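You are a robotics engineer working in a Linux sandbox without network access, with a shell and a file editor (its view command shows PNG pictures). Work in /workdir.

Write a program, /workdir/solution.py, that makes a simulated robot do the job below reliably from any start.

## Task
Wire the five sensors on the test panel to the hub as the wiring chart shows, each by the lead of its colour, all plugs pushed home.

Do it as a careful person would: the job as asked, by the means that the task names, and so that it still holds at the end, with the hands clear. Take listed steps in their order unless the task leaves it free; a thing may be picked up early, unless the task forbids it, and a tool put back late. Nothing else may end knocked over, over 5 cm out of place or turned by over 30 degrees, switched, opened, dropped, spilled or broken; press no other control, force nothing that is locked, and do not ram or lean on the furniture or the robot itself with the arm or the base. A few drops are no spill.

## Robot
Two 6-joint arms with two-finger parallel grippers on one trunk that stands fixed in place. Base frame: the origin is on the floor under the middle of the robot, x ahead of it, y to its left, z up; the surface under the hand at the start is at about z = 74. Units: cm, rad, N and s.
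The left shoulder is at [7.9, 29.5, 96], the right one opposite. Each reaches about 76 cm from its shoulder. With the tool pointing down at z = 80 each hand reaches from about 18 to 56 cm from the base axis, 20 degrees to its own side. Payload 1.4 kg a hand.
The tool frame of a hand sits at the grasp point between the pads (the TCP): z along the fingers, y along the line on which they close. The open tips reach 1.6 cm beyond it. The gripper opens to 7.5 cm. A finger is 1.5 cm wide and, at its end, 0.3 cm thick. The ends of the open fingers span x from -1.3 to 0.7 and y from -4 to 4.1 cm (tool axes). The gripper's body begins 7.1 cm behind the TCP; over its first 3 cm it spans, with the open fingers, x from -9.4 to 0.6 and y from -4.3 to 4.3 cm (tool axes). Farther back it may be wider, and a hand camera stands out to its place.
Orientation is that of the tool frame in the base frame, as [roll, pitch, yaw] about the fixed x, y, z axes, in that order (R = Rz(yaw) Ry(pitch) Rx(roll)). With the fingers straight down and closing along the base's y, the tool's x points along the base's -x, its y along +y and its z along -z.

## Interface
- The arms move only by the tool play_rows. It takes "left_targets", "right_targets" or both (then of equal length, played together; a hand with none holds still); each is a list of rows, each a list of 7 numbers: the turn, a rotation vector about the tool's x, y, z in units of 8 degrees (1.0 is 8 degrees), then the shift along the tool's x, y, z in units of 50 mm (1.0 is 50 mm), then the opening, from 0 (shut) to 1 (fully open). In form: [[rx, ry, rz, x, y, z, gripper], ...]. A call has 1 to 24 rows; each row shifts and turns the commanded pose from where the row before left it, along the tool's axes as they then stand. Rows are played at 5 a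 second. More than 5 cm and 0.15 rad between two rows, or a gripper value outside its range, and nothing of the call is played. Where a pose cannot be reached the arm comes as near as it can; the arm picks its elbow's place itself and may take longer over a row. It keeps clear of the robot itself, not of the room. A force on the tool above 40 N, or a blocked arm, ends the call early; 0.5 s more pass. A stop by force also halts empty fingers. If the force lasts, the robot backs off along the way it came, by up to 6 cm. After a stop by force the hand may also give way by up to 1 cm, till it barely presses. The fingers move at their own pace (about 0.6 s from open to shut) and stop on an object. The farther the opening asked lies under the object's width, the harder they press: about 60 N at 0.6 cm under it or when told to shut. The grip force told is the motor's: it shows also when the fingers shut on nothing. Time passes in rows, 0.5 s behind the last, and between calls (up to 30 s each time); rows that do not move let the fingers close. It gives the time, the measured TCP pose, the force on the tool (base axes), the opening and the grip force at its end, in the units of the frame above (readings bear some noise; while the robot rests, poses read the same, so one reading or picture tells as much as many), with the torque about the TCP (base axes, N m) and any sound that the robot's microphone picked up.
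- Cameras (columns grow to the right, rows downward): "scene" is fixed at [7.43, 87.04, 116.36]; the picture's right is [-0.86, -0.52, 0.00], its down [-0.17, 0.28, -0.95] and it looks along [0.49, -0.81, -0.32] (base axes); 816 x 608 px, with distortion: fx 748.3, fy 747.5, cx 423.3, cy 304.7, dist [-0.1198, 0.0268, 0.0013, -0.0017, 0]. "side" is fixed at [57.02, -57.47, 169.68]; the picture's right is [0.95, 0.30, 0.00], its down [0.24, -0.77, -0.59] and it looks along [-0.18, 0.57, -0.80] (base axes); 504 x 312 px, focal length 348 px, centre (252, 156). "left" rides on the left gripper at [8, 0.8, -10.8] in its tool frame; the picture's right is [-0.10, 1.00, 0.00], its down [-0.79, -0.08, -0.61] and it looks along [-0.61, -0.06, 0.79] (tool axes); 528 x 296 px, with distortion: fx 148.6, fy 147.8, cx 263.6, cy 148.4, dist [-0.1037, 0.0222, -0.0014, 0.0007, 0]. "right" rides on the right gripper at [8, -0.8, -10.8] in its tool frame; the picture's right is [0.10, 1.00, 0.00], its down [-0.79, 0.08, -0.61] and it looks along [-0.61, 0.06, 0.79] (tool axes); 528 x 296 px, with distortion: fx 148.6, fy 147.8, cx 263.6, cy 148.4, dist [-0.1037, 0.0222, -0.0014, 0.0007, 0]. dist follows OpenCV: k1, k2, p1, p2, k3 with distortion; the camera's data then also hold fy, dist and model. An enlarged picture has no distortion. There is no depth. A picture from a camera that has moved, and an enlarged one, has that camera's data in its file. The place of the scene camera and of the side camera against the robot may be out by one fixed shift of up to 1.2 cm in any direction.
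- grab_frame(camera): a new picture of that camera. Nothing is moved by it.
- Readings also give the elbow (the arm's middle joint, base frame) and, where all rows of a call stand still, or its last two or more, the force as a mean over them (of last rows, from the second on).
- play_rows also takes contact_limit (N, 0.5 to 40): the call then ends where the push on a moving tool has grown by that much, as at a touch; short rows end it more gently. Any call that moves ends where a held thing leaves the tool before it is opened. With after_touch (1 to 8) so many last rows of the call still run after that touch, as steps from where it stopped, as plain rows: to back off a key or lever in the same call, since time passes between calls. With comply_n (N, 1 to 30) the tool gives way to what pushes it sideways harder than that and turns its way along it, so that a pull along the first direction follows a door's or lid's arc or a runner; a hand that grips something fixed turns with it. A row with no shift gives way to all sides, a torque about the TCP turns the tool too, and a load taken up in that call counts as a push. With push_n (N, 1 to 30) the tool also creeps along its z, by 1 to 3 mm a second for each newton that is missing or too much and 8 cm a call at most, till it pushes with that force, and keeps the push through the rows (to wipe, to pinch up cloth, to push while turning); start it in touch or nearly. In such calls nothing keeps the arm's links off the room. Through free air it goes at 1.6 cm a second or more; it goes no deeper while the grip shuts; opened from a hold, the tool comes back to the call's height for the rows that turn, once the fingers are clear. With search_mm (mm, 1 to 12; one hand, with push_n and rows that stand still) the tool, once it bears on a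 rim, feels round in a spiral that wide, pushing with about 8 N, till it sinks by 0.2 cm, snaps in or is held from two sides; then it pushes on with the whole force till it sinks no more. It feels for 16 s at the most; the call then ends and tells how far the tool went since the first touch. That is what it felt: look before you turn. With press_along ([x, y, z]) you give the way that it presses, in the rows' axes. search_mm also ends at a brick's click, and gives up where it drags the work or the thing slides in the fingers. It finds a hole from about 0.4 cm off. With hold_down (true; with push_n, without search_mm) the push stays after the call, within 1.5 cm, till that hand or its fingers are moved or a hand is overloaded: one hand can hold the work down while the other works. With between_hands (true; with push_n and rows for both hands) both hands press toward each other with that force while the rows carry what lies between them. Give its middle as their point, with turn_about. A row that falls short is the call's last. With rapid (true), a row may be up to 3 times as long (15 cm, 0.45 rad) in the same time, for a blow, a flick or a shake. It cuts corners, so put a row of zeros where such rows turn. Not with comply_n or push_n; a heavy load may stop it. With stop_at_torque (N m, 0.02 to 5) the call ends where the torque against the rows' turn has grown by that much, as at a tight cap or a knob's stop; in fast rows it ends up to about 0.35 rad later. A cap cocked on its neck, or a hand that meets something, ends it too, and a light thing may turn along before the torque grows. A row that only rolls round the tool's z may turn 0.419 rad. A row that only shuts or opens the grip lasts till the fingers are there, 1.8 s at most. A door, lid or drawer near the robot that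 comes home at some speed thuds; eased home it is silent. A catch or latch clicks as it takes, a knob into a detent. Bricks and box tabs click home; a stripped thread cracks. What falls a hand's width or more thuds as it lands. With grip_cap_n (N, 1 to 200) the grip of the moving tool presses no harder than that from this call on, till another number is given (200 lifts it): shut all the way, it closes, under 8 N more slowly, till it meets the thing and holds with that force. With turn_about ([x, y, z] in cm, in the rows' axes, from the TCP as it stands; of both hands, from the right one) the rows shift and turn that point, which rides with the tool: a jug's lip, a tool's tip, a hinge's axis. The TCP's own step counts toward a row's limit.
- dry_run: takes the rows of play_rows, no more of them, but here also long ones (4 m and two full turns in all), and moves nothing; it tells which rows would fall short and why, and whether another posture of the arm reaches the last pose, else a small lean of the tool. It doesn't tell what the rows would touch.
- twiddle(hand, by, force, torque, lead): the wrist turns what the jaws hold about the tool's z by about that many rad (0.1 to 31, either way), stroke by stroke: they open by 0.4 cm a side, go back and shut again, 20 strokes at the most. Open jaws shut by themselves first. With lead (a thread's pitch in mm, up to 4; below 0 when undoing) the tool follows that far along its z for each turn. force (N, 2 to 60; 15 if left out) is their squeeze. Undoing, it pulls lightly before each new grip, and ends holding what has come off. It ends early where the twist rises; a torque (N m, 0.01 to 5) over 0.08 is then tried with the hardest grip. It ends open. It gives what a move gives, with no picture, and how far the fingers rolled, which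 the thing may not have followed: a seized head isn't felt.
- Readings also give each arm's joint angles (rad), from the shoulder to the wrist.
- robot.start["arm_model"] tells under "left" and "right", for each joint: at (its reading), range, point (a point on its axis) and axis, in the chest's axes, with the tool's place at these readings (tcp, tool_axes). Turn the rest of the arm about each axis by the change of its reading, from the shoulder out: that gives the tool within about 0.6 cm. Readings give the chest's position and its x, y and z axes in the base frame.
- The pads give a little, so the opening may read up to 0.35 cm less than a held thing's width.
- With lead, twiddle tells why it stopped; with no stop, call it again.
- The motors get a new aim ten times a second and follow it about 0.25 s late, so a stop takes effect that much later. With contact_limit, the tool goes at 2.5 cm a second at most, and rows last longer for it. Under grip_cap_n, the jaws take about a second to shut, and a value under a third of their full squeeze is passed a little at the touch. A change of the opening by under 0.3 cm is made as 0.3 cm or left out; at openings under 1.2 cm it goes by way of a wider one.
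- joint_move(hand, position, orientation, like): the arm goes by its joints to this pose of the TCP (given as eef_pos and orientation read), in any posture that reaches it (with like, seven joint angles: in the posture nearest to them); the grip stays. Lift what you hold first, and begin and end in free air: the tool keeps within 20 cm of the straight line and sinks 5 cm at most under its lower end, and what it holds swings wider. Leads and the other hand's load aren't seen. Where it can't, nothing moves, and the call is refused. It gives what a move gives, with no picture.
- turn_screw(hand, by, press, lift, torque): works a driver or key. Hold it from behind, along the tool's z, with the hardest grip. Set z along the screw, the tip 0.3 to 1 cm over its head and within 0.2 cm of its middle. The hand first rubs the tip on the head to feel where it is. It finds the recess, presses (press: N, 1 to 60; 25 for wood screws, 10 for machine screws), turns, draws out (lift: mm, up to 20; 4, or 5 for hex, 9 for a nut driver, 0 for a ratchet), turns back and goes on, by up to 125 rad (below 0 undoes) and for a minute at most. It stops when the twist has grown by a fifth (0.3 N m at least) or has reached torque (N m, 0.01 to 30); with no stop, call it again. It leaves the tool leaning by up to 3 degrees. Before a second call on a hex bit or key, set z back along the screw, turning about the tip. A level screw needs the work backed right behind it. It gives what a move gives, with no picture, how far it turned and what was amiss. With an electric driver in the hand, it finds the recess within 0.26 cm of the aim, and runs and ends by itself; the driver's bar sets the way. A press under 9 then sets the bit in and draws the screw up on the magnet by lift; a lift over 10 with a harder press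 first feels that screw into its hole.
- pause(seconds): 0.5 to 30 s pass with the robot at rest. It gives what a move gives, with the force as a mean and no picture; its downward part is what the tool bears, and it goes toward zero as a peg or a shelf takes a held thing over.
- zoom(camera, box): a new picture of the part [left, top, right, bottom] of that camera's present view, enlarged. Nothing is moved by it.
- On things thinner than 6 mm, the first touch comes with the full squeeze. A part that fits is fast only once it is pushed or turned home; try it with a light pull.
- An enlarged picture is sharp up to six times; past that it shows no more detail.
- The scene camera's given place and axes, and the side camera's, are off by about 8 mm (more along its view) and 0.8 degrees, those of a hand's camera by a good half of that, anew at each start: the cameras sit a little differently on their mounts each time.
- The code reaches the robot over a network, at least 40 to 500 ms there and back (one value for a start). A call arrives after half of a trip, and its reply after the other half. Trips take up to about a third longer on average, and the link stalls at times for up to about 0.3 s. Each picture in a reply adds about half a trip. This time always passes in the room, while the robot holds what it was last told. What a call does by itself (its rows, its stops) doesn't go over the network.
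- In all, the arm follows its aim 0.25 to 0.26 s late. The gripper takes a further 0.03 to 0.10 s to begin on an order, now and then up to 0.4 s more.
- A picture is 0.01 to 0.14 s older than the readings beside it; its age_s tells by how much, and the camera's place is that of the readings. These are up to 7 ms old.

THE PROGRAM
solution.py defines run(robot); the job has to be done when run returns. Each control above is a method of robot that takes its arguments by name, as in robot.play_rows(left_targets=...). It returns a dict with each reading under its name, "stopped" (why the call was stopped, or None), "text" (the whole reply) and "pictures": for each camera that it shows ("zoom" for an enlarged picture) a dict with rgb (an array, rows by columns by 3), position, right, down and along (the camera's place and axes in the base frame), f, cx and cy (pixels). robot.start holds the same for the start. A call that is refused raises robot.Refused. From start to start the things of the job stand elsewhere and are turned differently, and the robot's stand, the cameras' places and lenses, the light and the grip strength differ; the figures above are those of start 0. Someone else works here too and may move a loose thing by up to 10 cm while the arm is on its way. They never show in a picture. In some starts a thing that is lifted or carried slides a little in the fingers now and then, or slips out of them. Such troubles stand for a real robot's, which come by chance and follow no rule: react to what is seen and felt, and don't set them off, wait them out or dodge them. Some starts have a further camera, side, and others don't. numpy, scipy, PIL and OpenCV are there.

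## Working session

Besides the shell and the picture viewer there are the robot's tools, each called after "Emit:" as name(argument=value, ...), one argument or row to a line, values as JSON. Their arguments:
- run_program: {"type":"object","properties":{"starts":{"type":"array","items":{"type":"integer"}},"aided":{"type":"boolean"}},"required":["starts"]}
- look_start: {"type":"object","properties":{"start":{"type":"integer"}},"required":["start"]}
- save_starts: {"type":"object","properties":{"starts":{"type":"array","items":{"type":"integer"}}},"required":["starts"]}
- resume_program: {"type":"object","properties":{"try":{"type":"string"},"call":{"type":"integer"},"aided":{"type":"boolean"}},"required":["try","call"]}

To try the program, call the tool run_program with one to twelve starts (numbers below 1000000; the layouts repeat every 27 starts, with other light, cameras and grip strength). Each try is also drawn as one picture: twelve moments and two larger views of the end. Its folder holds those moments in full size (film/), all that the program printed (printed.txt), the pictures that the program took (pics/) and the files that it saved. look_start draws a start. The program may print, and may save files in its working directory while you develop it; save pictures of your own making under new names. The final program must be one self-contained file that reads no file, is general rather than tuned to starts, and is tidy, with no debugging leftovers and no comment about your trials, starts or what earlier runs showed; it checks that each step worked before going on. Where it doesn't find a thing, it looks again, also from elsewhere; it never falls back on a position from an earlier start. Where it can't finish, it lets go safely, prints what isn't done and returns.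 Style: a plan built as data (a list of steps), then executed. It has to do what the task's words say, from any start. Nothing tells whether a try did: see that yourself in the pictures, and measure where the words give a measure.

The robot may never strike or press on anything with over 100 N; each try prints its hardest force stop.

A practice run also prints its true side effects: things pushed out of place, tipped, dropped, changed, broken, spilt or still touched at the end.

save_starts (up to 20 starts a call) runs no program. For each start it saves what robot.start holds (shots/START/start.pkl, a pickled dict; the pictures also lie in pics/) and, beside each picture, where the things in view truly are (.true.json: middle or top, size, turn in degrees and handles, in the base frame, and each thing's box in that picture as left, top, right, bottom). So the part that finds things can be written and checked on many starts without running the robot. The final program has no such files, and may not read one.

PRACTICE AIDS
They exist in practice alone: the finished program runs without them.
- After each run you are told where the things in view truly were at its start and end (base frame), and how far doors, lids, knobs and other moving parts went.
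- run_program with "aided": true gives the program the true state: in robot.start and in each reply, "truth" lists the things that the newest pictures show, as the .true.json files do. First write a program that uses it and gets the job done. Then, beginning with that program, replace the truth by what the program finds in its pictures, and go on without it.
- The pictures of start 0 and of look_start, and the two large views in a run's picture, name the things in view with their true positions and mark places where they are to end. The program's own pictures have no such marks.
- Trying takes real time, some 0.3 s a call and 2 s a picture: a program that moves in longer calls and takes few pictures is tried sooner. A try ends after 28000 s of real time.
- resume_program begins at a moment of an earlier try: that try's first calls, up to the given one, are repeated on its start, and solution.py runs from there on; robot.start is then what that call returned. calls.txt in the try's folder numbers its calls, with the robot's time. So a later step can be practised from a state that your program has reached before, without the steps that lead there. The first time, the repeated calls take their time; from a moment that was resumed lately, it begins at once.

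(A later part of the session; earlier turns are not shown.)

```bash
cd /workdir && cat src/d_plug.py src/e_chart.py src/f_bench.py
```

```text
# A plug's frame: origin in the middle of its coloured body, x toward its tip.
RADIUS, REAR, COLLAR, NOSE, TIP = 0.76, -0.9, 1.08, 2.2, 3.15
HUES = {"orange": (21, 13, 0.7), "yellow": (49, 14, 0.7), "green": (137, 25, 0.5), "purple": (277, 27, 0.48)}
COLOURS = [*HUES, "black"]


def tint(picture, colour):
    """A map that is higher by about 1 on a lead of this colour than around it."""
    if colour not in picture.tints:
        hue, saturation, value = cv2.split(cv2.cvtColor(picture.smooth, cv2.COLOR_RGB2HSV))
        if colour == "black":
            dark, grey = -np.log(value + 0.05) / 0.6, 1 - ramp(saturation, 0.2, 0.4) * ramp(value, 0.2, 0.45)
            grey = cv2.erode(grey, np.ones((3, 3))) + 1e-4
            around = cv2.GaussianBlur(dark * grey, (0, 0), 12) / cv2.GaussianBlur(grey, (0, 0), 12)
            picture.tints[colour] = grey * dark + (1 - grey) * around
        else:
            middle, width, full = HUES[colour]
            picture.tints[colour] = ramp(abs(hue - middle), width + 3, width - 3) * ramp(saturation, 0.3 * full, full)
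    return picture.tints[colour]


def spots(alongs, acrosses, radius=0.0):
    """Places (along, across, toward the viewer) on or beside a plug."""
    return np.array([[s, w, np.sqrt(max(radius ** 2 - w ** 2, 0))] for s in alongs for w in acrosses])


COLOURED = [spots((-0.7, -0.2, 0.3, 0.8), (w,), RADIUS) for w in (-0.52, 0, 0.52)]
RELIEF = [spots((-1.6, -2.0, -2.4), (w,), 0.3) for w in (-0.12, 0.12)]
BESIDE = [spots((-0.7, 0, 0.7), (1.0, 1.15)), spots((-0.7, 0, 0.7), (-1.0, -1.15)), spots((-2.0, -2.4), (-0.72, 0.72))]
METAL = [spots((1.35, 1.9), (w,), RADIUS) for w in (-0.35, 0, 0.35)]
SNOUT = [spots((2.65, 2.95), (-0.15, 0.15), 0.4), spots((2.9, 3.2), (-0.7, 0.7))]


def match_plug(picture, colour, centre, yaws, span):
    """The best match (score up to 1, pose) for a level plug near centre, with one of these yaws."""
    steps = np.linspace(-span, span, int(max(5, span * 10 + 1)))
    places = centre + np.array([[x, y, 0] for x in steps for y in steps])
    along, view = np.c_[np.cos(yaws), np.sin(yaws), 0 * yaws], unit(picture.frame[:3, 3] - centre)
    across = unit(np.cross(view, along))
    axes = np.stack([along, across, np.cross(along, across)], 1)

    def seen(parts, colour=colour):
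        return [sample(tint(picture, colour), picture.project(places[:, None, None] + part @ axes), np.nan) for part in parts]

    inner, outer, (nose, cheeks) = seen(COLOURED), seen(BESIDE), seen(SNOUT, "black")
    inner[1] = np.maximum(inner[1], np.minimum(inner[0], inner[2]))
    inner.append(np.max(seen(RELIEF), 0))
    outer.append(np.min(seen(METAL), 0))
    low = np.minimum(outer[0].mean(2), outer[1].mean(2))[..., None]
    contrast = np.maximum(np.mean(inner[:3], (0, 3))[..., None] - low, 0.7)
    faults = [ramp((part - low) / contrast, 0.7, 0.3).mean(2) for part in inner]
    faults += [ramp((part - low) / contrast, 0.3, 0.75).mean(2) for part in outer]
    faults.append(ramp(nose.mean(2) - cheeks.mean(2), 0.6, 0) * ramp(abs(along @ view), 0.9, 0.6))
    centred = np.mean(inner[:3], (0, 3)) - np.mean([part.mean(2) for part in outer], 0)
    score = np.nan_to_num(0.98 - np.sum(faults, 0) / 3 + 0.02 * centred)
    place, yaw = np.unravel_index(score.argmax(), score.shape)
    return score.max(), pose(turn([0, 0, yaws[yaw]]), places[place])


def find_plugs(picture, colour, height, visible):
    """All plugs of a colour that lie at this height where visible(points) holds: (score, pose), best first."""
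    eye, cell = picture.frame[:3, 3], 0.2
    x, y = np.meshgrid(*[np.arange(-45, 45, cell) + eye[k] for k in (0, 1)])
    plane = np.dstack([x, y, 0 * x + height])
    pixels = picture.project(plane)
    seen = sample(tint(picture, colour), pixels)
    blob = cv2.GaussianBlur(cv2.morphologyEx(seen, cv2.MORPH_OPEN, np.ones((4, 4))), (0, 0), 2.5)
    blob -= cv2.morphologyEx(blob, cv2.MORPH_OPEN, np.ones((15, 15)))
    tops = (blob == cv2.dilate(blob, np.ones((5, 5)))) & (blob > 0.15) & picture.inside(pixels, 8)
    centres = plane[tops][np.argsort(-blob[tops])]
    matches = [match_plug(picture, colour, centre, rad(np.arange(0, 360, 12.0)), 0.8) for centre in centres[visible(centres)][:30]]
    plugs = []
    for score, plug in sorted(matches, key=lambda match: -match[0]):
        if score > 0.4 and all(np.linalg.norm(plug[:3, 3] - other[:3, 3]) > 1.4 for _, other in plugs):
            plugs.append(match_plug(picture, colour, plug[:3, 3], yaw_of(plug) + rad(np.arange(-9, 10, 3.0)), 0.2))
    return sorted([match for match in plugs if match[0] > 0.55], key=lambda match: -match[0])


def plug_edges(eye, colour, held):
    """Points on the edges that a plug shows to an eye in its frame, the ways out across them, and which bound what colour.

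    A black plug's lower edges are left out, as they merge with its shadow.
    """
    reach, ahead = np.hypot(eye[1], eye[2]), np.array([1.0, 0, 0])
    facing, limb = np.arctan2(eye[2], eye[1]), np.arccos(min(RADIUS / reach, 0.7))
    edges = []

    def add(alongs, radius, angles, outward, inside):
        for x, angle in product(alongs, angles):
            radial = np.array([0, np.cos(facing + angle), np.sin(facing + angle)])
            point = x * ahead + radius * radial
            out = unit(np.cross(np.cross(ahead, radial) if outward else ahead, eye - point))
            if outward or colour != "black" or radial[2] > -0.3 or x > NOSE:
                edges.append((point, out * np.sign(out @ (outward * ahead if outward else radial)), inside))

    if held:
        add([REAR], RADIUS, rad(np.r_[95:160:8, 265:200:-8]), -1, colour)
    else:
        add([COLLAR], RADIUS, rad(np.linspace(-45, 45, 9)), 1, colour)
        add([NOSE], RADIUS, rad(np.linspace(-45, 45, 5)), 1, "metal")
        add(np.linspace(-0.7, 0.9, 5), RADIUS, (-limb, limb), 0, colour)
        add((-1.8, -2.0), 0.35, (-limb, limb), 0, colour)
        add((-2.2, -2.4), 0.31, (-limb, limb), 0, colour)
        add((1.4, 1.9), RADIUS, (-limb, limb), 0, "metal")
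        add((2.8, 3.05) if abs(eye[0]) < reach else (), 0.38, (-limb, limb), 0, "black")
    return [np.array(column) for column in zip(*edges)]


def edge_strengths(picture, colour, plugs, blur, held):
    """How clearly each edge of a plug shows (0 to 1), for each of these poses."""
    eye = carry(inverse(plugs[len(plugs) // 2]), picture.frame[:3, 3])
    points, outs, inside = plug_edges(eye, colour, held)
    width = max(blur, 1.3 * np.linalg.norm(eye) / picture.f)
    inner, outer = (picture.project((points + k * width * outs) @ plugs[:, :3, :3].swapaxes(1, 2) + plugs[:, None, :3, 3])
                    for k in (-1, 1))
    steps = abs(np.log((sample(picture.smooth, inner, np.nan) + 0.1) / (sample(picture.smooth, outer, np.nan) + 0.1))).max(-1)
    for name in {colour, "black"}:
        steps = np.where(inside == name, sample(tint(picture, name), inner, np.nan) - sample(tint(picture, name), outer, np.nan), steps)
    return np.nan_to_num(np.tanh(1.5 * np.maximum(steps, 0)))


def climb(score, steps, rounds):
    """Search, from coarse to fine, for the twist that scores best; steps are the first steps of its six parts."""
    best = np.zeros(6)
    for count, scale in rounds:
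        grid = np.array(list(product(*[np.arange(-count, count + 1) * step * scale if step else [0] for step in steps])))
        scores = score(best + grid, scale)
        best = best + grid[scores.argmax()]
    return best, scores.max()


def twists(sixes):
    frames = np.tile(np.eye(4), (len(sixes), 1, 1))
    frames[:, :3, :3], frames[:, :3, 3] = Rotation.from_rotvec(sixes[:, :3]).as_matrix(), sixes[:, 3:]
    return frames


def fit_held(pictures, colour, guesses):
    """How a held plug is off from its poses guessed for these pictures (a twist), and how clearly it shows."""
    def score(sixes, scale):
        seen = [edge_strengths(picture, colour, guess @ twists(sixes), 0.08 * scale, True)
                for picture, guess in zip(pictures, guesses)]
        return np.mean(seen, (0, 2)) - 0.03 * np.sum((sixes[:, 3:] / [0.5, 0.2, 0.7]) ** 2, 1)

    return climb(score, [0, 0, 0, 0.15, 0.02, 0.1], [(8, 1), (2, 0.5), (2, 0.25)])


def fit_plug(picture, colour, guess, turns=(0, 5)):
    """A plug's pose near guess, by its edges, and how clearly it shows; turns are the steps of pitch and yaw."""
    def score(sixes, scale):
        return edge_strengths(picture, colour, guess @ twists(sixes), 0.16 * scale, False).mean(1)

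    six, clearness = climb(score, [0, *rad(turns), 0.25, 0.16, 0], [(3, 1), (2, 0.5), (2, 0.25)])
    return guess @ twist(six), clearness


def resting_height(plug):
    """The height of a plug's middle over the table, when it lies level or is tipped onto one of its ends."""
    return RADIUS * np.cos(pitch_of(plug)) + max(-end * np.sin(pitch_of(plug)) for end in (REAR, NOSE))


def along_ray(picture, plug, height):
    """The pose at another height that looks the same in a picture."""
    ray = picture.frame[:3, 3] - plug[:3, 3]
    return shifted(plug, ray * (height - plug[2, 3]) / ray[2])


def height_from(first, plug, second, same):
    """The height at which the lines of sight from two pictures, each to a pose that fits it, pass closest."""
    rays = np.c_[first.frame[:3, 3] - plug[:3, 3], second.frame[:3, 3] - same[:3, 3]]
    return plug[2, 3] + rays[2, 0] * np.linalg.lstsq(rays, (same - plug)[:3, 3], rcond=None)[0][0]


def place_plug(steep, aside, behind, colour, plug):
    """The pose of a plug, how clearly it shows and whether it rests on the table.

    The steep picture shows it as if it lay level on the table. The one from aside tells its pitch and
    the one from behind its yaw; it counts as raised only if both pairs of pictures say so.
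    """
    table, heights = plug[2, 3] - RADIUS, plug[2, 3] + np.arange(-0.8, 4.1, 0.4)

    def best_fit(picture, guesses, turns):
        fits = [fit_plug(picture, colour, guess, turns) for guess in guesses]
        return max(fits, key=lambda fit: fit[1] - 0.02 * np.linalg.norm((fit[0] - plug)[:3, 3]))[0]

    best = best_fit(behind, [along_ray(steep, shifted(plug, y * plug[:3, 1]), z) for z in heights[::2] for y in (-1, 0, 1)], (0, 5))
    leaning = best_fit(aside, [aimed(along_ray(behind, best, z)[:3, 3], yaw_of(best), rad(-5)) for z in heights], (6, 0))
    best, _ = fit_plug(behind, colour, aimed(best[:3, 3], yaw_of(best), pitch_of(leaning)), (0, 3))
    leaning, clearness = fit_plug(aside, colour, aimed(leaning[:3, 3], yaw_of(best), pitch_of(leaning)), (2, 0))
    is_level = clearness < 0.4 or -2.5 < np.degrees(pitch_of(leaning)) < (7.5 if colour == "black" else 3)
    best = aimed(best[:3, 3], yaw_of(best), 0.0 if is_level else pitch_of(leaning))
    height = min(height_from(steep, plug, behind, best), height_from(aside, leaning, behind, best) + 0.25)
    rests = height < table + resting_height(best) + 0.7
    best = along_ray(behind, best, table + resting_height(best) if rests else height)
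    return *fit_plug(behind, colour, best, (0, 2)), rests


def free_opening(picture, colour, plug, along):
    """How wide the fingers can be, to come down at a place along a plug clear of all other leads; 0 if they cannot."""
    x, y = np.meshgrid(np.arange(-1.2, 1.9, 0.1) + along, np.arange(-30, 31) / 10)
    pixels = picture.project(carry(plug, np.dstack([x, y, 0 * x])))
    seen = {other: sample(tint(picture, other), pixels) for other in COLOURS}
    seen["black"] = (seen["black"] - np.median(seen["black"][abs(y) > 1])) / 2.2
    foreign = np.max([seen[other] * ((abs(y) > 1) | ((x < COLLAR) & (other not in (colour, "black")))) for other in COLOURS], 0)
    taken = ndimage.binary_opening(foreign > 0.5, np.ones((3, 3)))
    opening = min(2 * abs(y[taken]).min(initial=3) - 0.7, 3.0)
    return opening if opening > 2.0 else 0.0


# The chart's frame: origin in the middle of its third bar, x to the right, y down the sheet.
BAR_LENGTH, ROW_PITCH = 21.0, 4.07
COLUMNS = {"ABCDP": -19.2, "12345": 13.05}
CHART_BOX = ([-24.5, -18.5, -1.0], [20.5, 22.0, 16.0])


def find_bar(picture, colour):
    """The two ends of the straight bar of this colour that is printed on white, or None."""
    light = picture.smooth.min(2) / np.percentile(picture.smooth.min(2), 98)
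    if colour == "black":
        ink = ndimage.binary_opening(picture.smooth.max(2) < 0.5 * np.percentile(picture.smooth.min(2), 98), np.ones((2, 2)))
    else:
        ink = tint(picture, colour) > 0.2
    best, longest = None, 30
    for outline in cv2.findContours(ink.astype(np.uint8), cv2.RETR_LIST, cv2.CHAIN_APPROX_NONE)[0]:
        middle, size, angle = cv2.minAreaRect(outline)
        along, across = turn([0, 0, rad(angle + 90 * (size[1] > size[0]))])[:2, :2].T
        ends = middle + np.outer([-0.5, 0.5], along * (max(size) + 1))
        if max(size) > max(longest, 7 * min(size)) and picture.inside(ends, 4).all():
            line = np.linspace(*ends, 25)
            beside = sample(light, np.array([line + k * across * (min(size) / 2 + 2.5) for k in (-1, 1)]))
            if np.median(beside, 1).min() > 0.62:
                best, longest = ends, max(size)
    return best


def find_chart(picture):
    """The chart's pose and its colours from top to bottom, or None."""
    bars = {colour: find_bar(picture, colour) for colour in COLOURS}
    if any(ends is None for ends in bars.values()):
        return None
    rays = {colour: unit(picture.rays(ends) @ picture.frame[:3, :3].T) for colour, ends in bars.items()}
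    colours = sorted(COLOURS, key=lambda colour: -rays[colour][:, 2].sum())
    seen = np.concatenate([bars[colour][::1 if np.cross(*rays[colour])[2] < 0 else -1] for colour in colours])
    model = np.array([[side * BAR_LENGTH / 2, row * ROW_PITCH, 0] for row in range(-2, 3) for side in (-1, 1)])
    _, spin, place = cv2.solvePnP(model, picture.rays(seen)[:, :2].copy(), np.eye(3), None, flags=cv2.SOLVEPNP_SQPNP)
    chart = picture.frame @ pose(turn(spin), place.ravel())
    return (chart, colours) if abs(picture.project(carry(chart, model)) - seen).max() < 4 else None


def glyph(sign):
    """A sign as it is printed on the chart, in cells of 1 mm."""
    canvas = np.zeros((200, 200), np.uint8)
    cv2.putText(canvas, sign, (50, 150), cv2.FONT_HERSHEY_SIMPLEX, 4, 255, 17)
    left, top, width, height = cv2.boundingRect(canvas)
    width += 14 * sign.isalpha() - 4
    sheet = np.zeros((120, 120), np.float32)
    sheet[10:110, 60 - width // 2:][:, :width] = cv2.resize(canvas[top:top + height, left:left + width], (width, 100))
    return cv2.GaussianBlur(cv2.resize(sheet, (30, 30), interpolation=cv2.INTER_AREA), (0, 0), 1.2)


def read_column(picture, chart, signs):
    """The signs in one column of the chart from top to bottom, or None if they are not clear."""
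    x, y = np.meshgrid(np.arange(-20, 21) / 10 + COLUMNS[signs], np.arange(-19, 20) / 10 - 0.75)
    likeness = []
    for row in range(-2, 3):
        ink = -sample(picture.smooth.min(2), picture.project(carry(chart, np.dstack([x, y + row * ROW_PITCH, 0 * x]))))
        likeness.append([cv2.matchTemplate(ink, glyph(sign), cv2.TM_CCOEFF_NORMED).max() for sign in signs])
    totals = sorted((np.array(likeness)[range(5), order].sum(), order) for order in permutations(range(5)))
    (second, _), (best, order) = totals[-2:]
    return [signs[k] for k in order] if best > 3.0 and best - second > 0.12 else None


Sighting = namedtuple("Sighting", "colour plug picture")
Load = namedtuple("Load", "side colour grasp gap")
TILT = rad(38)
OVER_ALL = 15.0
TRUNK_BOX = ([-30.0, -40.0, 0.0], [13.5, 40.0, 130.0])
STATIONS = [(-10, 0), (-10, 24), (-10, -24), (-10, 44), (-10, -44), (8, 36), (8, -40),
            (-20, 12), (-20, -12), (-20, 36), (-20, -36), (-3, 12), (-3, -12)]


def grasp_of(tilt=TILT, along=0.0, yaw=0.0):
    """The pose of a hand in the frame of the plug that it holds."""
    axes = tool_axes(yaw, tilt)
    return pose(axes, [along, 0, -0.7] - 0.1 * heading(yaw) - axes @ FINGERTIP)


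def along_of(grasp):
    return carry(grasp, FINGERTIP)[0]


GRASP = grasp_of()


def hand_outline(opening):
    """Points on the fingers, the body and the camera of a hand, in its own frame."""
    tips = np.array([[x, y * (opening / 2 + 0.3), 1.5] for x in (0.6, -1.2) for y in (-1, 1)])
    roots = np.array([[x, y * 4.3, -7.1] for x in (0.6, -9.4) for y in (-1, 1)])
    body = list(product((-9.4, -6, -2.7, 0.6), (-4.5, 0, 4.5), (-7.1, -10.5, -14, -18)))
    camera = [*product((6, 10), (-2.5, 2.5), (-9, -13)), (3.3, 0, -14)]
    return np.r_[np.linspace(tips, roots, 8).reshape(-1, 3), body, camera]


class Bench:
    """What is known of the things on the table, and how the hands get about among them and look at them."""

    def __init__(self, robot):
        self.rig = Rig(robot)
        self.chart, self.wiring, self.seated, self.load = None, {}, {}, None
        self.plugs = {colour: [] for colour in COLOURS}
        self.hints, self.laid, self.misses = {}, {}, []

    def at(self, x, y, height):
        """The point at this place before the panel and this height over the table."""
        return carry(self.rig.panel, [x, y, height - SOCKET_HEIGHT])

    def place_of(self, frame):
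        return carry(inverse(self.rig.panel), frame[:3, 3]) + SOCKET_HEIGHT * UP

    def yaw_of(self, frame):
        return yaw_of(inverse(self.rig.panel) @ frame)

    def lying(self, x, y, height=RADIUS, yaw=0.0, pitch=0.0):
        """The pose of a plug at this place before the panel."""
        return aimed(self.at(x, y, height), yaw_of(self.rig.panel) + yaw, pitch)

    def seat(self, socket, out=0.0, up=0.0):
        return self.lying(-NOSE - out, SOCKETS[socket], SOCKET_HEIGHT + up)

    def boxes(self):
        fixed = [(np.eye(4), TRUNK_BOX), (self.rig.panel, PANEL_BOX)] + [(self.chart, CHART_BOX)] * (self.chart is not None)
        return fixed + [(self.seat(socket), ([-3.5, -0.9, -0.9], [2.2, 0.9, 0.9])) for socket in self.seated]

    def is_free(self, side, hand, room=0.06):
        """Whether an arm reaches a pose without touching the trunk, the panel, the chart or a seated plug."""
        points = carry(hand, hand_outline(3.0))
        for frame, (low, high) in self.boxes():
            local = carry(inverse(frame), points)
            if ((local > low) & (local < high)).all(1).any():
                return False
        return self.rig.reaches(side, hand, room)

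    def blocked(self, side, hands, room=0.03):
        """How many poses on the way through these an arm cannot take."""
        return sum(not self.is_free(side, hand, room) for hand in sweep(hands, 5))

    def sides_for(self, point):
        return sorted(SIDES, key=lambda side: -SIDES[side] * point[1])

    def travel(self, side, goal, opening=None):
        """Take an empty hand to a pose, over everything on the table, with the other hand out of the way."""
        other = "left" if side == "right" else "right"
        if np.linalg.norm(self.rig.hand(other)[:3, 3] - self.parking(other)[:3, 3]) > 4:
            self.cross(other, self.parking(other))
        self.cross(side, goal, opening)

    def parking(self, side):
        return stance([28, 42 * SIDES[side], self.rig.table + 22], 0, 0)

    def gate(self, side, hand):
        """A pose above everything on the table from which an arm gets straight to this one."""
        inward = unit((self.rig.arms[side].points[0] - hand[:3, 3]) * [1, 1, 0])
        gates = [shifted(hand, UP * max(0, self.rig.table + height - hand[2, 3]) + inward * way)
                 for way in (0, 4, -4, 8) for height in (OVER_ALL, 11)]
        return next((gate for gate in gates if not self.blocked(side, [hand, gate])), gates[0])

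    def route(self, side, goal):
        here = self.rig.hand(side)
        if np.linalg.norm(here[:2, 3] - goal[:2, 3]) < 2 and abs(wrap(lean_of(here)[0] - lean_of(goal)[0])) < 0.3:
            return [here, goal]
        start, end = self.gate(side, here), self.gate(side, goal)
        middles = [stance([38, np.mean([start[1, 3], end[1, 3]] + [25 * SIDES[side]] * weight), self.rig.table + 19], 0, rad(tilt))
                   for weight in (1, 4) for tilt in (20, 38)]
        ways = [[start, end]] + [[start, middle, end] for middle in middles]
        way = next((way for way in ways if not self.blocked(side, way)), None)
        return [here, *(way or min(ways, key=lambda way: self.blocked(side, way, 0.0))), goal]

    def cross(self, side, goal, opening=None):
        for _ in range(3):
            stop = self.rig.move(side, *sweep(self.route(side, goal), 4.2), opening=opening, step=4.8)
            if stop:
                raise Failed(f"the {side} hand was stopped on its way ({stop})")
            if np.linalg.norm(self.rig.hand(side)[:3, 3] - goal[:3, 3]) < 3:
                return
        raise Failed(f"the {side} hand did not get where it was sent")

    def look_down(self, point):
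        """A picture of the table about a point, from above."""
        for side, (share, tilt) in product(self.sides_for(point), ((0, 0), (0.5, 0), (0.5, 10), (1, 10), (1, 20))):
            arm = self.rig.arms[side]
            yaw = share * np.arctan2(*(point - arm.points[0])[1::-1])
            eye = point + 28 * (UP - heading(yaw) * np.tan(rad(15 + tilt)))
            goal = stance(eye - tool_axes(yaw, rad(tilt)) @ arm.camera[:3, 3], yaw, rad(tilt))
            if self.is_free(side, goal):
                self.travel(side, goal, opening=2.4)
                return self.rig.look(side, point, 2.2)
        return None

    def sightings(self, picture, colour):
        """The loose plugs of a colour in a picture just taken, each confirmed by an enlarged one."""
        rig, eye, hand = self.rig, picture.frame[:3, 3], self.rig.hand(picture.side)

        def visible(points):
            start, ends = carry(inverse(hand), eye), carry(inverse(hand), points)
            _, y, z = (start + (ends - start) * (FINGERTIP[0] - start[0]) / np.minimum(ends[:, :1] - start[0], -1e-3)).T
            hidden = (z < 1.8) & (abs(y) < rig.gap(picture.side) / 2 + 1.2 - 0.4 * z)
            return ~np.any([hidden] + [crosses(*box, eye, points) for box in self.boxes()], 0)

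        found = []
        for _, rough in find_plugs(picture, colour, rig.table + RADIUS, visible)[:4]:
            close = rig.look(picture.side, rough[:3, 3], 5)
            score, plug = match_plug(close, colour, rough[:3, 3], yaw_of(rough) + rad(np.arange(-12, 13, 4.0)), 0.5)
            plug, clearness = fit_plug(close, colour, plug)
            if score > 0.6 and clearness > 0.4 and score + clearness > 1.25:
                found.append((score + clearness, Sighting(colour, plug, close)))
            if sum(merit > 1.5 for merit, _ in found) >= self.loose_ends(colour):
                break
        return [sighting for _, sighting in sorted(found, key=lambda pair: -pair[0])]

    def loose_ends(self, colour):
        return 2 - list(self.seated.values()).count(colour)

    def others(self, plug, colours=COLOURS):
        """The loose plugs of these colours, as last seen, but for this one."""
        return [other for colour in colours for other in self.plugs[colour] if np.linalg.norm((other - plug)[:3, 3]) > 1.4]

    def note(self, found, new):
        """Add those sightings to a list that show further plugs."""
        for sighting in new:
            if all(np.linalg.norm(sighting.plug[:3, 3] - old.plug[:3, 3]) > 1.4 for old in found):
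                found.append(sighting)
        del found[self.loose_ends(found[0].colour) if found else 0:]

    def search(self, colour):
        """The loose plugs of a colour, looked for where they should be and then all over the table."""
        hint = self.hints.get(colour, self.at(-10, 0, 0)) * [1, 1, 0] + self.rig.table * UP
        points = [hint, hint + [-6, 7, 0]] + sorted((self.at(x, y, 0) for x, y in STATIONS), key=lambda p: np.linalg.norm(p - hint))
        found = []
        for point in points:
            was_found = bool(found)
            picture = self.look_down(found[0].plug[:3, 3] - [2, 0, RADIUS] if found else point)
            self.note(found, self.sightings(picture, colour) if picture else [])
            if was_found or len(found) == self.loose_ends(colour):
                self.remember(colour, found)
                return found
        raise Failed(f"no loose {colour} plug is to be seen")

    def remember(self, colour, found):
        self.plugs[colour] = [sighting.plug for sighting in found]
        self.hints[colour] = np.mean([plug[:3, 3] for plug in self.plugs[colour]], 0)

    def depth_in(self, picture, socket, colour):
        """How far a plug of this colour stands out from its seat, or None if the picture shows none there."""
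        seat = self.seat(socket)
        fits = [fit_plug(picture, colour, self.seat(socket, out)) for out in (0, 0.8)]
        plug, clearness = max(fits, key=lambda fit: fit[1])
        offset = (inverse(seat) @ plug)[:3, 3]
        return -offset[0] if clearness > 0.3 and abs(offset[1]) < 0.35 else None
```

```bash
cd /workdir && cat src/g_hands.py src/h_steps.py
```

```text
TOUCH = 0.13
RIM_BLUR = 0.17


def opening_for(sighting, grasp):
    return free_opening(sighting.picture, sighting.colour, sighting.plug, along_of(grasp))


def has_missed(bench, hand):
    """Whether the fingers have already failed to get a plug from about this pose."""
    finger = [FINGERTIP, [0, 0, -4]]
    return any(np.linalg.norm(carry(hand, finger) - carry(miss, finger), axis=1).sum() < 2 for miss in bench.misses)


def size_up(bench, side, sighting, grasp):
    """Bring a hand over a plug, with a look at it from aside and one from behind: its pose, and whether it rests on the table."""
    rig, colour, rough = bench.rig, sighting.colour, sighting.plug
    above = shifted(rough @ grasp, 7 * UP)
    across = rough[:3, 1] * np.sign(rough[:3, 1] @ (rig.arms[side].points[0] - rough[:3, 3]))
    views = [shifted(above, 2 * UP + way * across) for way in (12, -12, 8, -8)]
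    views = [view for view in views if not bench.blocked(side, [above, view])
             and not any(crosses(*box, carry(view, rig.arms[side].camera[:3, 3]), rough[:3, 3]) for box in bench.boxes())]
    bench.travel(side, (views + [above])[0], max(opening_for(sighting, grasp), 2.2))
    aside = rig.look(side, rough[:3, 3], 4)
    rig.move(side, above)
    if rig.sight_panel(rig.look(side, bench.at(0, np.clip(bench.place_of(rough)[1], -12, 8), SOCKET_HEIGHT), 2)):
        aside.frame = rig.camera(aside)
    behind = rig.look(side, rough[:3, 3], 3)
    plug, clearness, rests = place_plug(sighting.picture, aside, behind, colour, rough)
    if clearness < 0.33:
        raise Failed(f"the {colour} plug is no longer seen where it lay")
    return plug, rests, behind


def take(bench, side, sighting, grasp):
    """Close in on a plug by sight, grip it and lift it a little."""
    rig, colour = bench.rig, sighting.colour
    bench.misses.append(sighting.plug @ grasp)
    plug, rests, picture = size_up(bench, side, sighting, grasp)
    goals = [aimed(plug[:3, 3], yaw_of(plug), share * pitch_of(plug)) @ grasp for share in (1, 0.6, 0)]
    goal = next((goal for goal in goals if bench.is_free(side, goal)), goals[-1])
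    settle(rig, side, shifted(goal, 2.3 * UP), 0.3)
    floor = rig.table + TOUCH if rests else carry(goal, FINGERTIP)[2]
    goal = shifted(goal, (floor - (0.85 if rests else 0.4) - carry(goal, FINGERTIP)[2]) * UP)
    for limit in (5, 8):
        rig.move(side, goal, step=0.3, contact_limit=limit)
        short = carry(rig.hand(side), FINGERTIP)[2] - floor
        if short < 0.35:
            break
    if short > 0.9:
        raise Failed(f"the fingers stopped {short:.1f} cm short of the {colour} plug")
    gap = rig.grip(side, 0, rows=3)
    if not (1.2 < gap < 1.55 if along_of(grasp) > REAR else 0.1 < gap < 0.95):
        raise Failed(f"the fingers closed to {gap:.1f} cm on the {colour} plug")
    if rests:
        plug = along_ray(picture, plug, carry(rig.hand(side), FINGERTIP)[2] - TOUCH + resting_height(plug))
    held = inverse(rig.hand(side)) @ plug
    held = pose(turn([0, rotvec(held @ grasp)[1], 0]) @ grasp[:3, :3].T, held[:3, 3] * [1, 0, 1])
    bench.load = Load(side, colour, inverse(held), gap)
    bench.misses.pop()
    bench.plugs[colour] = bench.others(sighting.plug, [colour])
    back = -1.5 * (bench.place_of(plug)[0] > -5) * rig.panel[:3, 0]
    haul(bench, [shifted(plug, back + 0.3 * UP), shifted(plug, back + 3 * UP)])


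def settle(rig, side, goal, tolerance):
    """Go to a pose, and once more if friction has left the hand off it sideways."""
    for _ in range(3):
        rig.move(side, goal)
        if np.linalg.norm((rig.hand(side) - goal)[:2, 3]) < tolerance:
            break


def hand_path(bench, plugs):
    return sweep([bench.rig.hand(bench.load.side)] + [plug @ bench.load.grasp for plug in plugs], 2.5)


def haul(bench, plugs, rest=1):
    """Carry the held plug through these poses."""
    side, colour, grasp, gap = bench.load
    stop = bench.rig.move(side, *hand_path(bench, plugs), rest=rest)
    bench.hints[colour] = (bench.rig.hand(side) @ inverse(grasp))[:3, 3]
    if bench.rig.gap(side) < gap - min(0.3, gap / 2):
        bench.load = None
        raise Failed(f"the {colour} plug slipped out of the fingers")
    if stop:
        raise Failed(f"the hand was stopped while it carried the {colour} plug ({stop})")


def is_behind(bench, plug):
    x, y, _ = bench.place_of(plug)
    return x > 0 and PANEL_BOX[0][1] - 2 < y < PANEL_BOX[1][1] + 2


def way_out(bench, plug):
    """Poses that lift a plug off the table; from behind the panel it then comes out sideways."""
    x, y, _, yaw = *bench.place_of(plug), bench.yaw_of(plug)
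    way = [bench.lying(x, y, 7, yaw)]
    return way + [bench.lying(x, 36 if y > 0 else -41, 11, yaw)] if is_behind(bench, plug) else way


def low_way(bench, start, end):
    """Poses for a plug that goes from start to above end, around the panel and over the cables."""
    way, yaw = way_out(bench, start), bench.yaw_of(end)
    (x0, y0, _), (x1, y1, _) = bench.place_of(way[-1]), bench.place_of(end)
    if x0 > 0:
        way.append(bench.lying(x0, y0, 11, bench.yaw_of(start)))
    return way + [bench.lying(min(x0, -8), y0, 13 if x0 > 0 else 9, bench.yaw_of(start)),
                  bench.lying(min(x1, -8), y1, 9, yaw), bench.lying(x1, y1, 7.5, yaw)]


def high_way(bench, side, grasp, start, end, landing):
    """Poses for a plug that is lifted till its lead hangs free and let down so that its mate lands at a
    place along the panel; None if the arm cannot do that."""
    out, height = way_out(bench, start), 41 if bench.seated else 37
    (x0, y0, _), (x1, y1, _) = bench.place_of(out[-1]), bench.place_of(end)

    def hanging(x, ys):
        plugs = (bench.lying(x, y, height, rad(yaw), rad(pitch)) for y in ys for yaw in (0, 20, -20, 35, -35, 50, -50) for pitch in (15, 30))
        return list(islice((plug for plug in plugs if bench.is_free(side, plug @ grasp)), 3))

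    for over, lifted in product(hanging(-10 if bench.seated else x1 + 3, [landing]), hanging(min(x0, -10), [y0, y0 + 6 * np.sign(landing - y0)])):
        way = [*out, lifted, over, shifted(over, (28 - height) * UP),
               bench.lying(min(x1, -8) - 2, y1, 12, bench.yaw_of(end)), bench.lying(x1, y1, 7, bench.yaw_of(end))]
        if not bench.blocked(side, [plug @ grasp for plug in way]):
            return way
    return None


def follow(bench, way):
    """Carry the held plug along a way; a lead that hangs free first stops swinging."""
    hanging = [k for k, plug in enumerate(way) if bench.place_of(plug)[2] > 30]
    for last in hanging[-1:]:
        haul(bench, way[:last + 1], rest=8)
        bench.plugs[bench.load.colour] = [bench.lying(*bench.place_of(way[last])[:2] - [5, 0])]
        way = way[last + 1:]
    haul(bench, way)


def put_down(bench, spot):
    rig, (side, colour, grasp, _) = bench.rig, bench.load
    haul(bench, [shifted(spot, 1.5 * UP)])
    rig.move(side, shifted(spot @ grasp, -0.4 * UP), step=0.2, contact_limit=5)
    bench.load, bench.laid[colour] = None, spot
    bench.plugs[colour].append(spot)
    let_go(bench, side, 3.0)


def let_go(bench, side, opening):
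    bench.rig.grip(side, opening)
    bench.rig.move(side, shifted(bench.rig.hand(side), [-0.5, 0, 7]))


def line_up(bench, socket, bias):
    """Bring the held plug's tip to the mouth of a socket, by sight of the panel and of the plug."""
    rig, side, colour = bench.rig, bench.load.side, bench.load.colour

    def off_axis():
        tip = carry(inverse(bench.seat(socket, 0, bias)) @ rig.hand(side) @ inverse(bench.load.grasp), [TIP, 0, 0])
        return np.linalg.norm(tip[1:])

    pictures = []
    for out, tries in ((4.0, 1), (2.8, 1), (1.8, 3), (1.8, 3), (1.8, 4)):
        for _ in range(tries):
            rig.move(side, bench.seat(socket, out, bias) @ bench.load.grasp)
            if off_axis() < 0.11:
                break
        picture = rig.look(side, (rig.hand(side) @ inverse(bench.load.grasp))[:3, 3], 2.5)
        is_sighted = rig.sight_panel(picture)
        pictures = pictures[-1:] + [picture]
        held = [seen.frame @ inverse(rig.arms[side].camera) @ inverse(bench.load.grasp) for seen in pictures]
        slide, clearness = fit_held(pictures, colour, held)
        if clearness > 0.5 and abs(slide[5] - RIM_BLUR) > 0.2:
            bench.load = bench.load._replace(grasp=shifted(bench.load.grasp, (RIM_BLUR - slide[5]) * UP))
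        if out < 2 and is_sighted and off_axis() < 0.13:
            return True
    return off_axis() < 0.35


def push_in(bench, socket):
    """Push the held plug into a socket till it snaps home, and let go of it."""
    rig, side, colour = bench.rig, bench.load.side, bench.load.colour
    for bias, force in ((0.0, 29), (0.2, 32), (-0.2, 32)):
        if line_up(bench, socket, bias):
            snaps = rig.snaps
            rig.move(side, bench.seat(socket, 0, bias) @ bench.load.grasp, step=0.5)
            rig.press(side, bench.seat(socket)[:3, 3], rig.panel[:3, 0], force * np.array([0.25, 0.5, 0.75, 1, 1, 1, 1, 0.65, 0.3, 0, 0]))
            if rig.snaps > snaps:
                bench.load, bench.seated[socket] = None, colour
                let_go(bench, side, 2.4)
                return
        haul(bench, [bench.seat(socket, 3)])
    raise Failed(f"the {colour} plug did not snap into {socket}")


GRASPS = [grasp_of(rad(tilt), along, rad(yaw)) for along in (0, 1.6, -3, -6)
          for tilt, yaw in ((38, 0), (25, 0), (15, 0), (15, 180), (38, -22), (38, 22), (25, -22), (25, 22))]
TRAIL, MARGIN = 14.0, 4.0
RIGHT_END, ASIDE, LEFT_END = -42.0, 36.0, 45.0
ATTEMPTS = 6


def calibrate(bench, side, attempt):
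    """Find where a hand truly is, by its own fingertips and by several views of the panel."""
    rig, sign = bench.rig, SIDES[side]
    rig.move(side, stance([34 - 2 * attempt, (34 + 3 * attempt) * sign, rig.table + 16], 0, rad(-10)))
    if not rig.find_fingertips(side) and attempt < 2:
        raise Failed(f"the {side} camera does not show its fingertips clearly")
    bench.travel(side, stance([36 - attempt, (10 - 8 * (attempt % 3)) * sign, rig.table + 18], rad(-20 * sign), rad(45)), 1.5)
    if not rig.sight_panel(rig.look(side, rig.panel[:3, 3], 2), wide=True):
        raise Failed(f"the {side} camera does not find the panel")
    sighted = 0
    for x, y, height, yaw, tilt in ((-13, 0, 11, 0, 45), (-11, 20, 10, -35, 38), (-12, 12, 10, 10, 38)):
        rig.move(side, stance(bench.at(x, y * sign, height), rad(yaw * sign), rad(tilt)))
        sighted += rig.sight_panel(rig.look(side, rig.panel[:3, 3], 2))
    if sighted < 2:
        raise Failed(f"the {side} camera's views of the panel do not agree")


def read_chart(bench, attempt):
    rig, side = bench.rig, list(SIDES)[attempt % 2]
    sign, shift = SIDES[side], attempt // 2
    bench.travel(side, stance(bench.at(-9 - 2 * shift, (7 - 5 * shift) * sign - 2.5, 27 + 2 * shift), rad(-12 * sign), rad(60)), FULL_OPENING)
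    wide = rig.look(side, bench.at(18, -2.5, 12), 1.5)
    white = wide.smooth.min(2) > 0.8 * np.percentile(wide.smooth.min(2), 98)
    parts = ndimage.label(white)[0]
    middle = np.argwhere(parts == np.bincount(parts[white]).argmax()).mean(0)[::-1]
    for zoom in (2.6, 1.9):
        picture = rig.look(side, carry(wide.frame, 40 * wide.rays(middle)), zoom)
        chart, colours = find_chart(picture) or (None, None)
        columns = [read_column(picture, chart, signs) for signs in COLUMNS] if colours else [None]
        if all(columns):
            bench.chart, bench.wiring = chart, dict(zip(colours, zip(*columns)))
            return
    raise Failed("the wiring chart cannot be read")


def find_leads(bench, attempt):
    found = {colour: [] for colour in COLOURS}
    for x, y in STATIONS:
        wanted = [colour for colour in COLOURS if len(found[colour]) < 2]
        picture = bench.look_down(bench.at(x - 3 * attempt, y, 0)) if wanted else None
        for colour in wanted if picture else []:
            bench.note(found[colour], bench.sightings(picture, colour))
        if all(found.values()) and (x, y) in STATIONS[4:]:
            break
    for colour in COLOURS:
        if not found[colour]:
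            raise Failed(f"the {colour} lead is not to be seen")
        bench.remember(colour, found[colour])


def mate_side(bench, sighting):
    """How far to the left of a plug the other end of its lead lies."""
    return sum(carry(inverse(sighting.plug), mate[:3, 3])[1] for mate in bench.others(sighting.plug, [sighting.colour]))


def loose_plugs(bench, colour, attempt, trail=1):
    """The plugs of a lead. First comes the one laid down last, or else the one whose mate will trail on
    its left (trail 1) or its right (-1); in later attempts each in turn."""
    found = sorted(bench.search(colour), key=lambda sighting: -trail * mate_side(bench, sighting))
    if colour in bench.laid:
        found.sort(key=lambda sighting: np.linalg.norm((sighting.plug - bench.laid[colour])[:2, 3]) > 3)
    return found[::-1] if attempt // 2 % 2 else found


def can_take(bench, side, hand):
    return not has_missed(bench, hand) and bench.is_free(side, hand) and bench.is_free(side, shifted(hand, 7 * UP))


def arms_for(bench, plug, socket):
    """The arms that can take a plug where it lies and push it into a socket; one that is not cramped first."""
    seat = bench.seat(socket) @ GRASP
    sides = [side for side in bench.sides_for(plug[:3, 3] + seat[:3, 3])
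             if bench.rig.reaches(side, seat, 0.1) and can_take(bench, side, plug @ GRASP)]
    return sorted(sides, key=lambda side: not all(bench.rig.reaches(side, hand, 0.25) for hand in (seat, plug @ GRASP)))


def covered(sockets):
    """From where to where along the panel the leads in these sockets hang over the table."""
    places = [SOCKETS[socket] for socket in sockets]
    return (min(places), max(places)) if places else (-np.inf, -np.inf)


def is_beyond(bench, colour, plug):
    """Whether a loose lead lies to the right of the wired ones, so that it has to be lifted over them."""
    return bench.loose_ends(colour) == 2 and bench.place_of(plug)[1] < covered(bench.seated)[0]


def free_spots(bench, colour, start, least, most, yaws=(0, 35, -35, 70, -70), mate=0.0):
    """Poses for a plug on the table between two places along the panel; near and uncrowded ones first."""
    others = [carry(plug, [[x, 0, 0] for x in (3, -2, -7, -12)]) for plug in bench.others(start)]
    tethers = [bench.seat(socket)[:3, 3] for socket in bench.seated if bench.seated[socket] == colour]

    def cost(spot):
        lead = carry(spot, [[3, 0, 0], [-3, 0, 0], [-10, mate / 2, 0], [0, mate, 0]])
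        room = min([np.linalg.norm(points[:, None] - lead, axis=2).min() for points in others] + [np.inf])
        strain = sum(max(0, np.linalg.norm(spot[:3, 3] - tether) - 19) for tether in tethers)
        return np.linalg.norm(spot[:3, 3] - start[:3, 3]) + 40 * ramp(room, 7, 1) + 12 * abs(yaw_of(spot)) + 10 * strain

    return sorted((bench.lying(x, y, yaw=rad(yaw)) for x in (-8, -11, -14) for y in np.arange(least, most, 2.5) for yaw in yaws), key=cost)


def open_spots(bench, colour, start):
    right, left = covered(bench.seated)
    if is_beyond(bench, colour, start):
        return free_spots(bench, colour, start, RIGHT_END, right - MARGIN)
    return free_spots(bench, colour, start, max(left + MARGIN + 1, RIGHT_END), LEFT_END)


def relocate(bench, sighting, spots, mate=None, only_clear=False):
    """Move a plug to the first of these spots that some arm and some grasp allow; grasps clear of other leads first.

    With mate, its whole lead is lifted, and the other end is to land that far to the left.
    """
    plug, clear = sighting.plug, [grasp for grasp in GRASPS if opening_for(sighting, grasp)]
    others = [] if only_clear else [grasp for grasp in GRASPS if not opening_for(sighting, grasp)]
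    for grasp, side in product(clear + others, bench.sides_for(plug[:3, 3])):
        if not can_take(bench, side, plug @ grasp):
            continue
        for spot in islice((spot for spot in spots if can_take(bench, side, spot @ grasp)), 8):
            way = low_way(bench, plug, spot) if mate is None else high_way(bench, side, grasp, plug, spot, bench.place_of(spot)[1] + mate)
            if way and not bench.blocked(side, [step @ grasp for step in way]):
                take(bench, side, sighting, grasp)
                follow(bench, way)
                put_down(bench, spot)
                return True
    return False


def move_lead(bench, colour, least, most, attempt):
    """Lift a lead clear of all the others and lay it down between two places along the panel."""
    def lift(sighting, only_clear):
        mate = np.copysign(6, mate_side(bench, sighting))
        spots = free_spots(bench, colour, sighting.plug, least - min(mate, 0), most - max(mate, 0), (0, 20, -20), mate)
        return relocate(bench, sighting, spots, mate, only_clear)

    for _ in range(4):
        found = loose_plugs(bench, colour, attempt)
        if all(least - 5 < bench.place_of(plug)[1] < most + 3 and not is_behind(bench, plug) for _, plug, _ in found):
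            return
        if any(lift(sighting, only_clear) for only_clear in (True, False) for sighting in found):
            del bench.laid[colour]
            continue
        side = bench.sides_for(bench.at(0, least, 0))[0]
        sighting = max(found, key=lambda sighting: SIDES[side] * sighting.plug[1, 3])
        y = bench.place_of(sighting.plug)[1]
        spots = free_spots(bench, colour, sighting.plug, y - 10, y + 10)
        if not relocate(bench, sighting, [spot for spot in spots if bench.rig.reaches(side, spot @ GRASP, 0.3)]):
            break
    raise Failed(f"the {colour} lead cannot be moved")


def way_in(bench, side, sighting, socket):
    mouth = bench.seat(socket, 4)
    if not is_beyond(bench, sighting.colour, sighting.plug):
        return low_way(bench, sighting.plug, mouth)
    ways = (high_way(bench, side, GRASP, sighting.plug, mouth, covered([socket, *bench.seated])[1] + room) for room in (11, 9, 7, 4, 0))
    return next(filter(None, ways), None)


def plug_in(bench, colour, socket, trail, attempt):
    """Take a loose plug of a colour, first moving it to where an arm can work with it, and push it into a socket."""
    for moves_left in (3, 2, 1, 0):
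        found = loose_plugs(bench, colour, attempt, trail)
        sighting, sides = found[0], arms_for(bench, found[0].plug, socket)
        if not moves_left or (sides and (opening_for(sighting, GRASP) or moves_left < 3)):
            break
        spots = open_spots(bench, colour, sighting.plug)[:150]
        handy = [spot for spot in spots if arms_for(bench, spot, socket)]
        spots.sort(key=lambda spot: abs(bench.place_of(spot)[1] - SOCKETS[socket]) + 20 * abs(yaw_of(spot)))
        moves = [(sighting, handy)] if sides else product(found, (handy, spots))
        if not any(relocate(bench, *move, only_clear=bool(sides)) for move in moves):
            break
    for side in sides:
        if way := way_in(bench, side, sighting, socket):
            take(bench, side, sighting, GRASP)
            follow(bench, way)
            push_in(bench, socket)
            bench.plugs[colour], bench.hints[colour] = [], bench.at(-10, SOCKETS[socket] + trail * TRAIL, 0)
            return
    raise Failed(f"no arm can bring the {colour} plug to {socket}")


def inspect(bench, attempt):
    """Look at each socket, and forget the plugs that are no longer home."""
    rig, unsure = bench.rig, dict(bench.seated)
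    for tilt, yaw in ((15, 0), (0, 25), (0, -25), (30, 0)):
        waiting = list(unsure)
        while waiting:
            y = max(SOCKETS[socket] for socket in waiting) - 4
            goal = stance(bench.at(-5, y, OVER_ALL), rad(yaw), rad(tilt))
            group = [socket for socket in waiting if abs(SOCKETS[socket] - y) < 7]
            waiting = [socket for socket in waiting if socket not in group]
            for side in [side for side in bench.sides_for(goal[:3, 3]) if bench.is_free(side, goal)][:1]:
                bench.travel(side, goal, FULL_OPENING)
                picture = rig.look(side, bench.at(-1, y, SOCKET_HEIGHT), 3)
                rig.sight_panel(picture)
                for socket in group:
                    depth = bench.depth_in(picture, socket, unsure[socket])
                    if depth is not None and depth < 0.35:
                        del unsure[socket]
    for socket, colour in unsure.items():
        del bench.seated[socket]
        bench.hints[colour] = bench.at(-8, SOCKETS[socket], 0)


def park(bench, attempt):
    bench.travel("left", bench.parking("left"))


def lay_down(bench):
    """Lay what a hand still holds on an open spot."""
    if bench.load:
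        side, colour, grasp, _ = bench.load
        here = bench.rig.hand(side) @ inverse(grasp)
        spots = open_spots(bench, colour, here)
        spot = next((spot for spot in spots if can_take(bench, side, spot @ grasp)), bench.lying(-10, bench.place_of(here)[1]))
        haul(bench, low_way(bench, here, spot))
        put_down(bench, spot)


def clear_hands(bench):
    bench.load = None
    for side in SIDES:
        if bench.rig.opening[side] == 0 or bench.place_of(bench.rig.hand(side))[2] < 8:
            let_go(bench, side, max(bench.rig.opening[side], bench.rig.gap(side) + 0.8, 2.4))


def steps_for(bench, order):
    """The steps that wire the leads in this order, from right to left, and what they cost in moves.

    A wired lead hangs over the table, so each next lead, and the plug that trails while the first
    is put in, has to lie to the left of those.
    """
    clearing, wiring, cost, sockets = [], [], 0.0, list(bench.seated)
    for colour in order:
        right, left = covered(sockets)
        empty = sorted(set(bench.wiring[colour]) - set(bench.seated), key=SOCKETS.get)
        places = [bench.place_of(plug)[1] for plug in bench.plugs[colour]]
        is_loose, behind = len(empty) == 2 and places, any(is_behind(bench, plug) for plug in bench.plugs[colour])
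        if is_loose and np.mean(places) < right + 2:
            cost += 1 + (left - right) / 6
            if max(places) > right - 2 or behind:
                clearing.append((move_lead, colour, right - 21, right - MARGIN - 1))
                cost += 1
        elif is_loose and min(places) < left - MARGIN:
            clearing.append((move_lead, colour, ASIDE, LEFT_END + 6))
            cost += 5 + 10 * sum(step[2] == ASIDE for step in clearing[:-1])
        elif is_loose and (min(places) < left + MARGIN - 1 or behind):
            least = max(left + MARGIN + 4, np.mean(places) - 8)
            clearing.append((move_lead, colour, least, least + 16))
            cost += 1
        trail = -1 if not sockets and places and max(places) < SOCKETS[empty[0]] + 6.5 else 1
        if trail < 0 or SOCKETS[empty[0]] + TRAIL < left + MARGIN + 2:
            empty.reverse()
            cost += 30 * (SOCKETS[empty[0]] + TRAIL < left + MARGIN)
        cost += 30 * (not sockets and covered(empty)[0] > covered(sum(bench.wiring.values(), ()))[0])
        wiring += [(plug_in, colour, socket, trail) for socket in empty]
        sockets += empty
    return cost, clearing + wiring


def missing(bench):
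    return [(colour, socket) for colour, sockets in bench.wiring.items() for socket in sockets if socket not in bench.seated]


def wiring_plan(bench):
    orders = permutations(dict(missing(bench)))
    return min((steps_for(bench, order) for order in orders), key=lambda plan: plan[0])[1]


def execute(bench, plan):
    """Do the steps of a plan in turn, each again if it fails; tells whether all of them worked."""
    troubles = (Failed, bench.rig.robot.Refused)
    for action, *arguments in plan:
        for attempt in range(ATTEMPTS):
            try:
                action(bench, *arguments, attempt)
                break
            except troubles as trouble:
                print(action.__name__, *arguments, "-", trouble)
                with suppress(*troubles):
                    lay_down(bench)
                with suppress(*troubles):
                    clear_hands(bench)
        else:
            return False
    return True


def run(robot):
    bench = Bench(robot)
    if execute(bench, [(calibrate, "left"), (calibrate, "right"), (read_chart,), (find_leads,)]):
        for _ in range(3):
            if missing(bench):
                bench.misses.clear()
                execute(bench, wiring_plan(bench))
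                execute(bench, [(inspect,)])
    execute(bench, [(park,)])
    if not bench.wiring:
        print("Not done: nothing is wired.")
    for colour, socket in missing(bench):
        print(f"Not done: the {colour} lead is not plugged into {socket}.")
```

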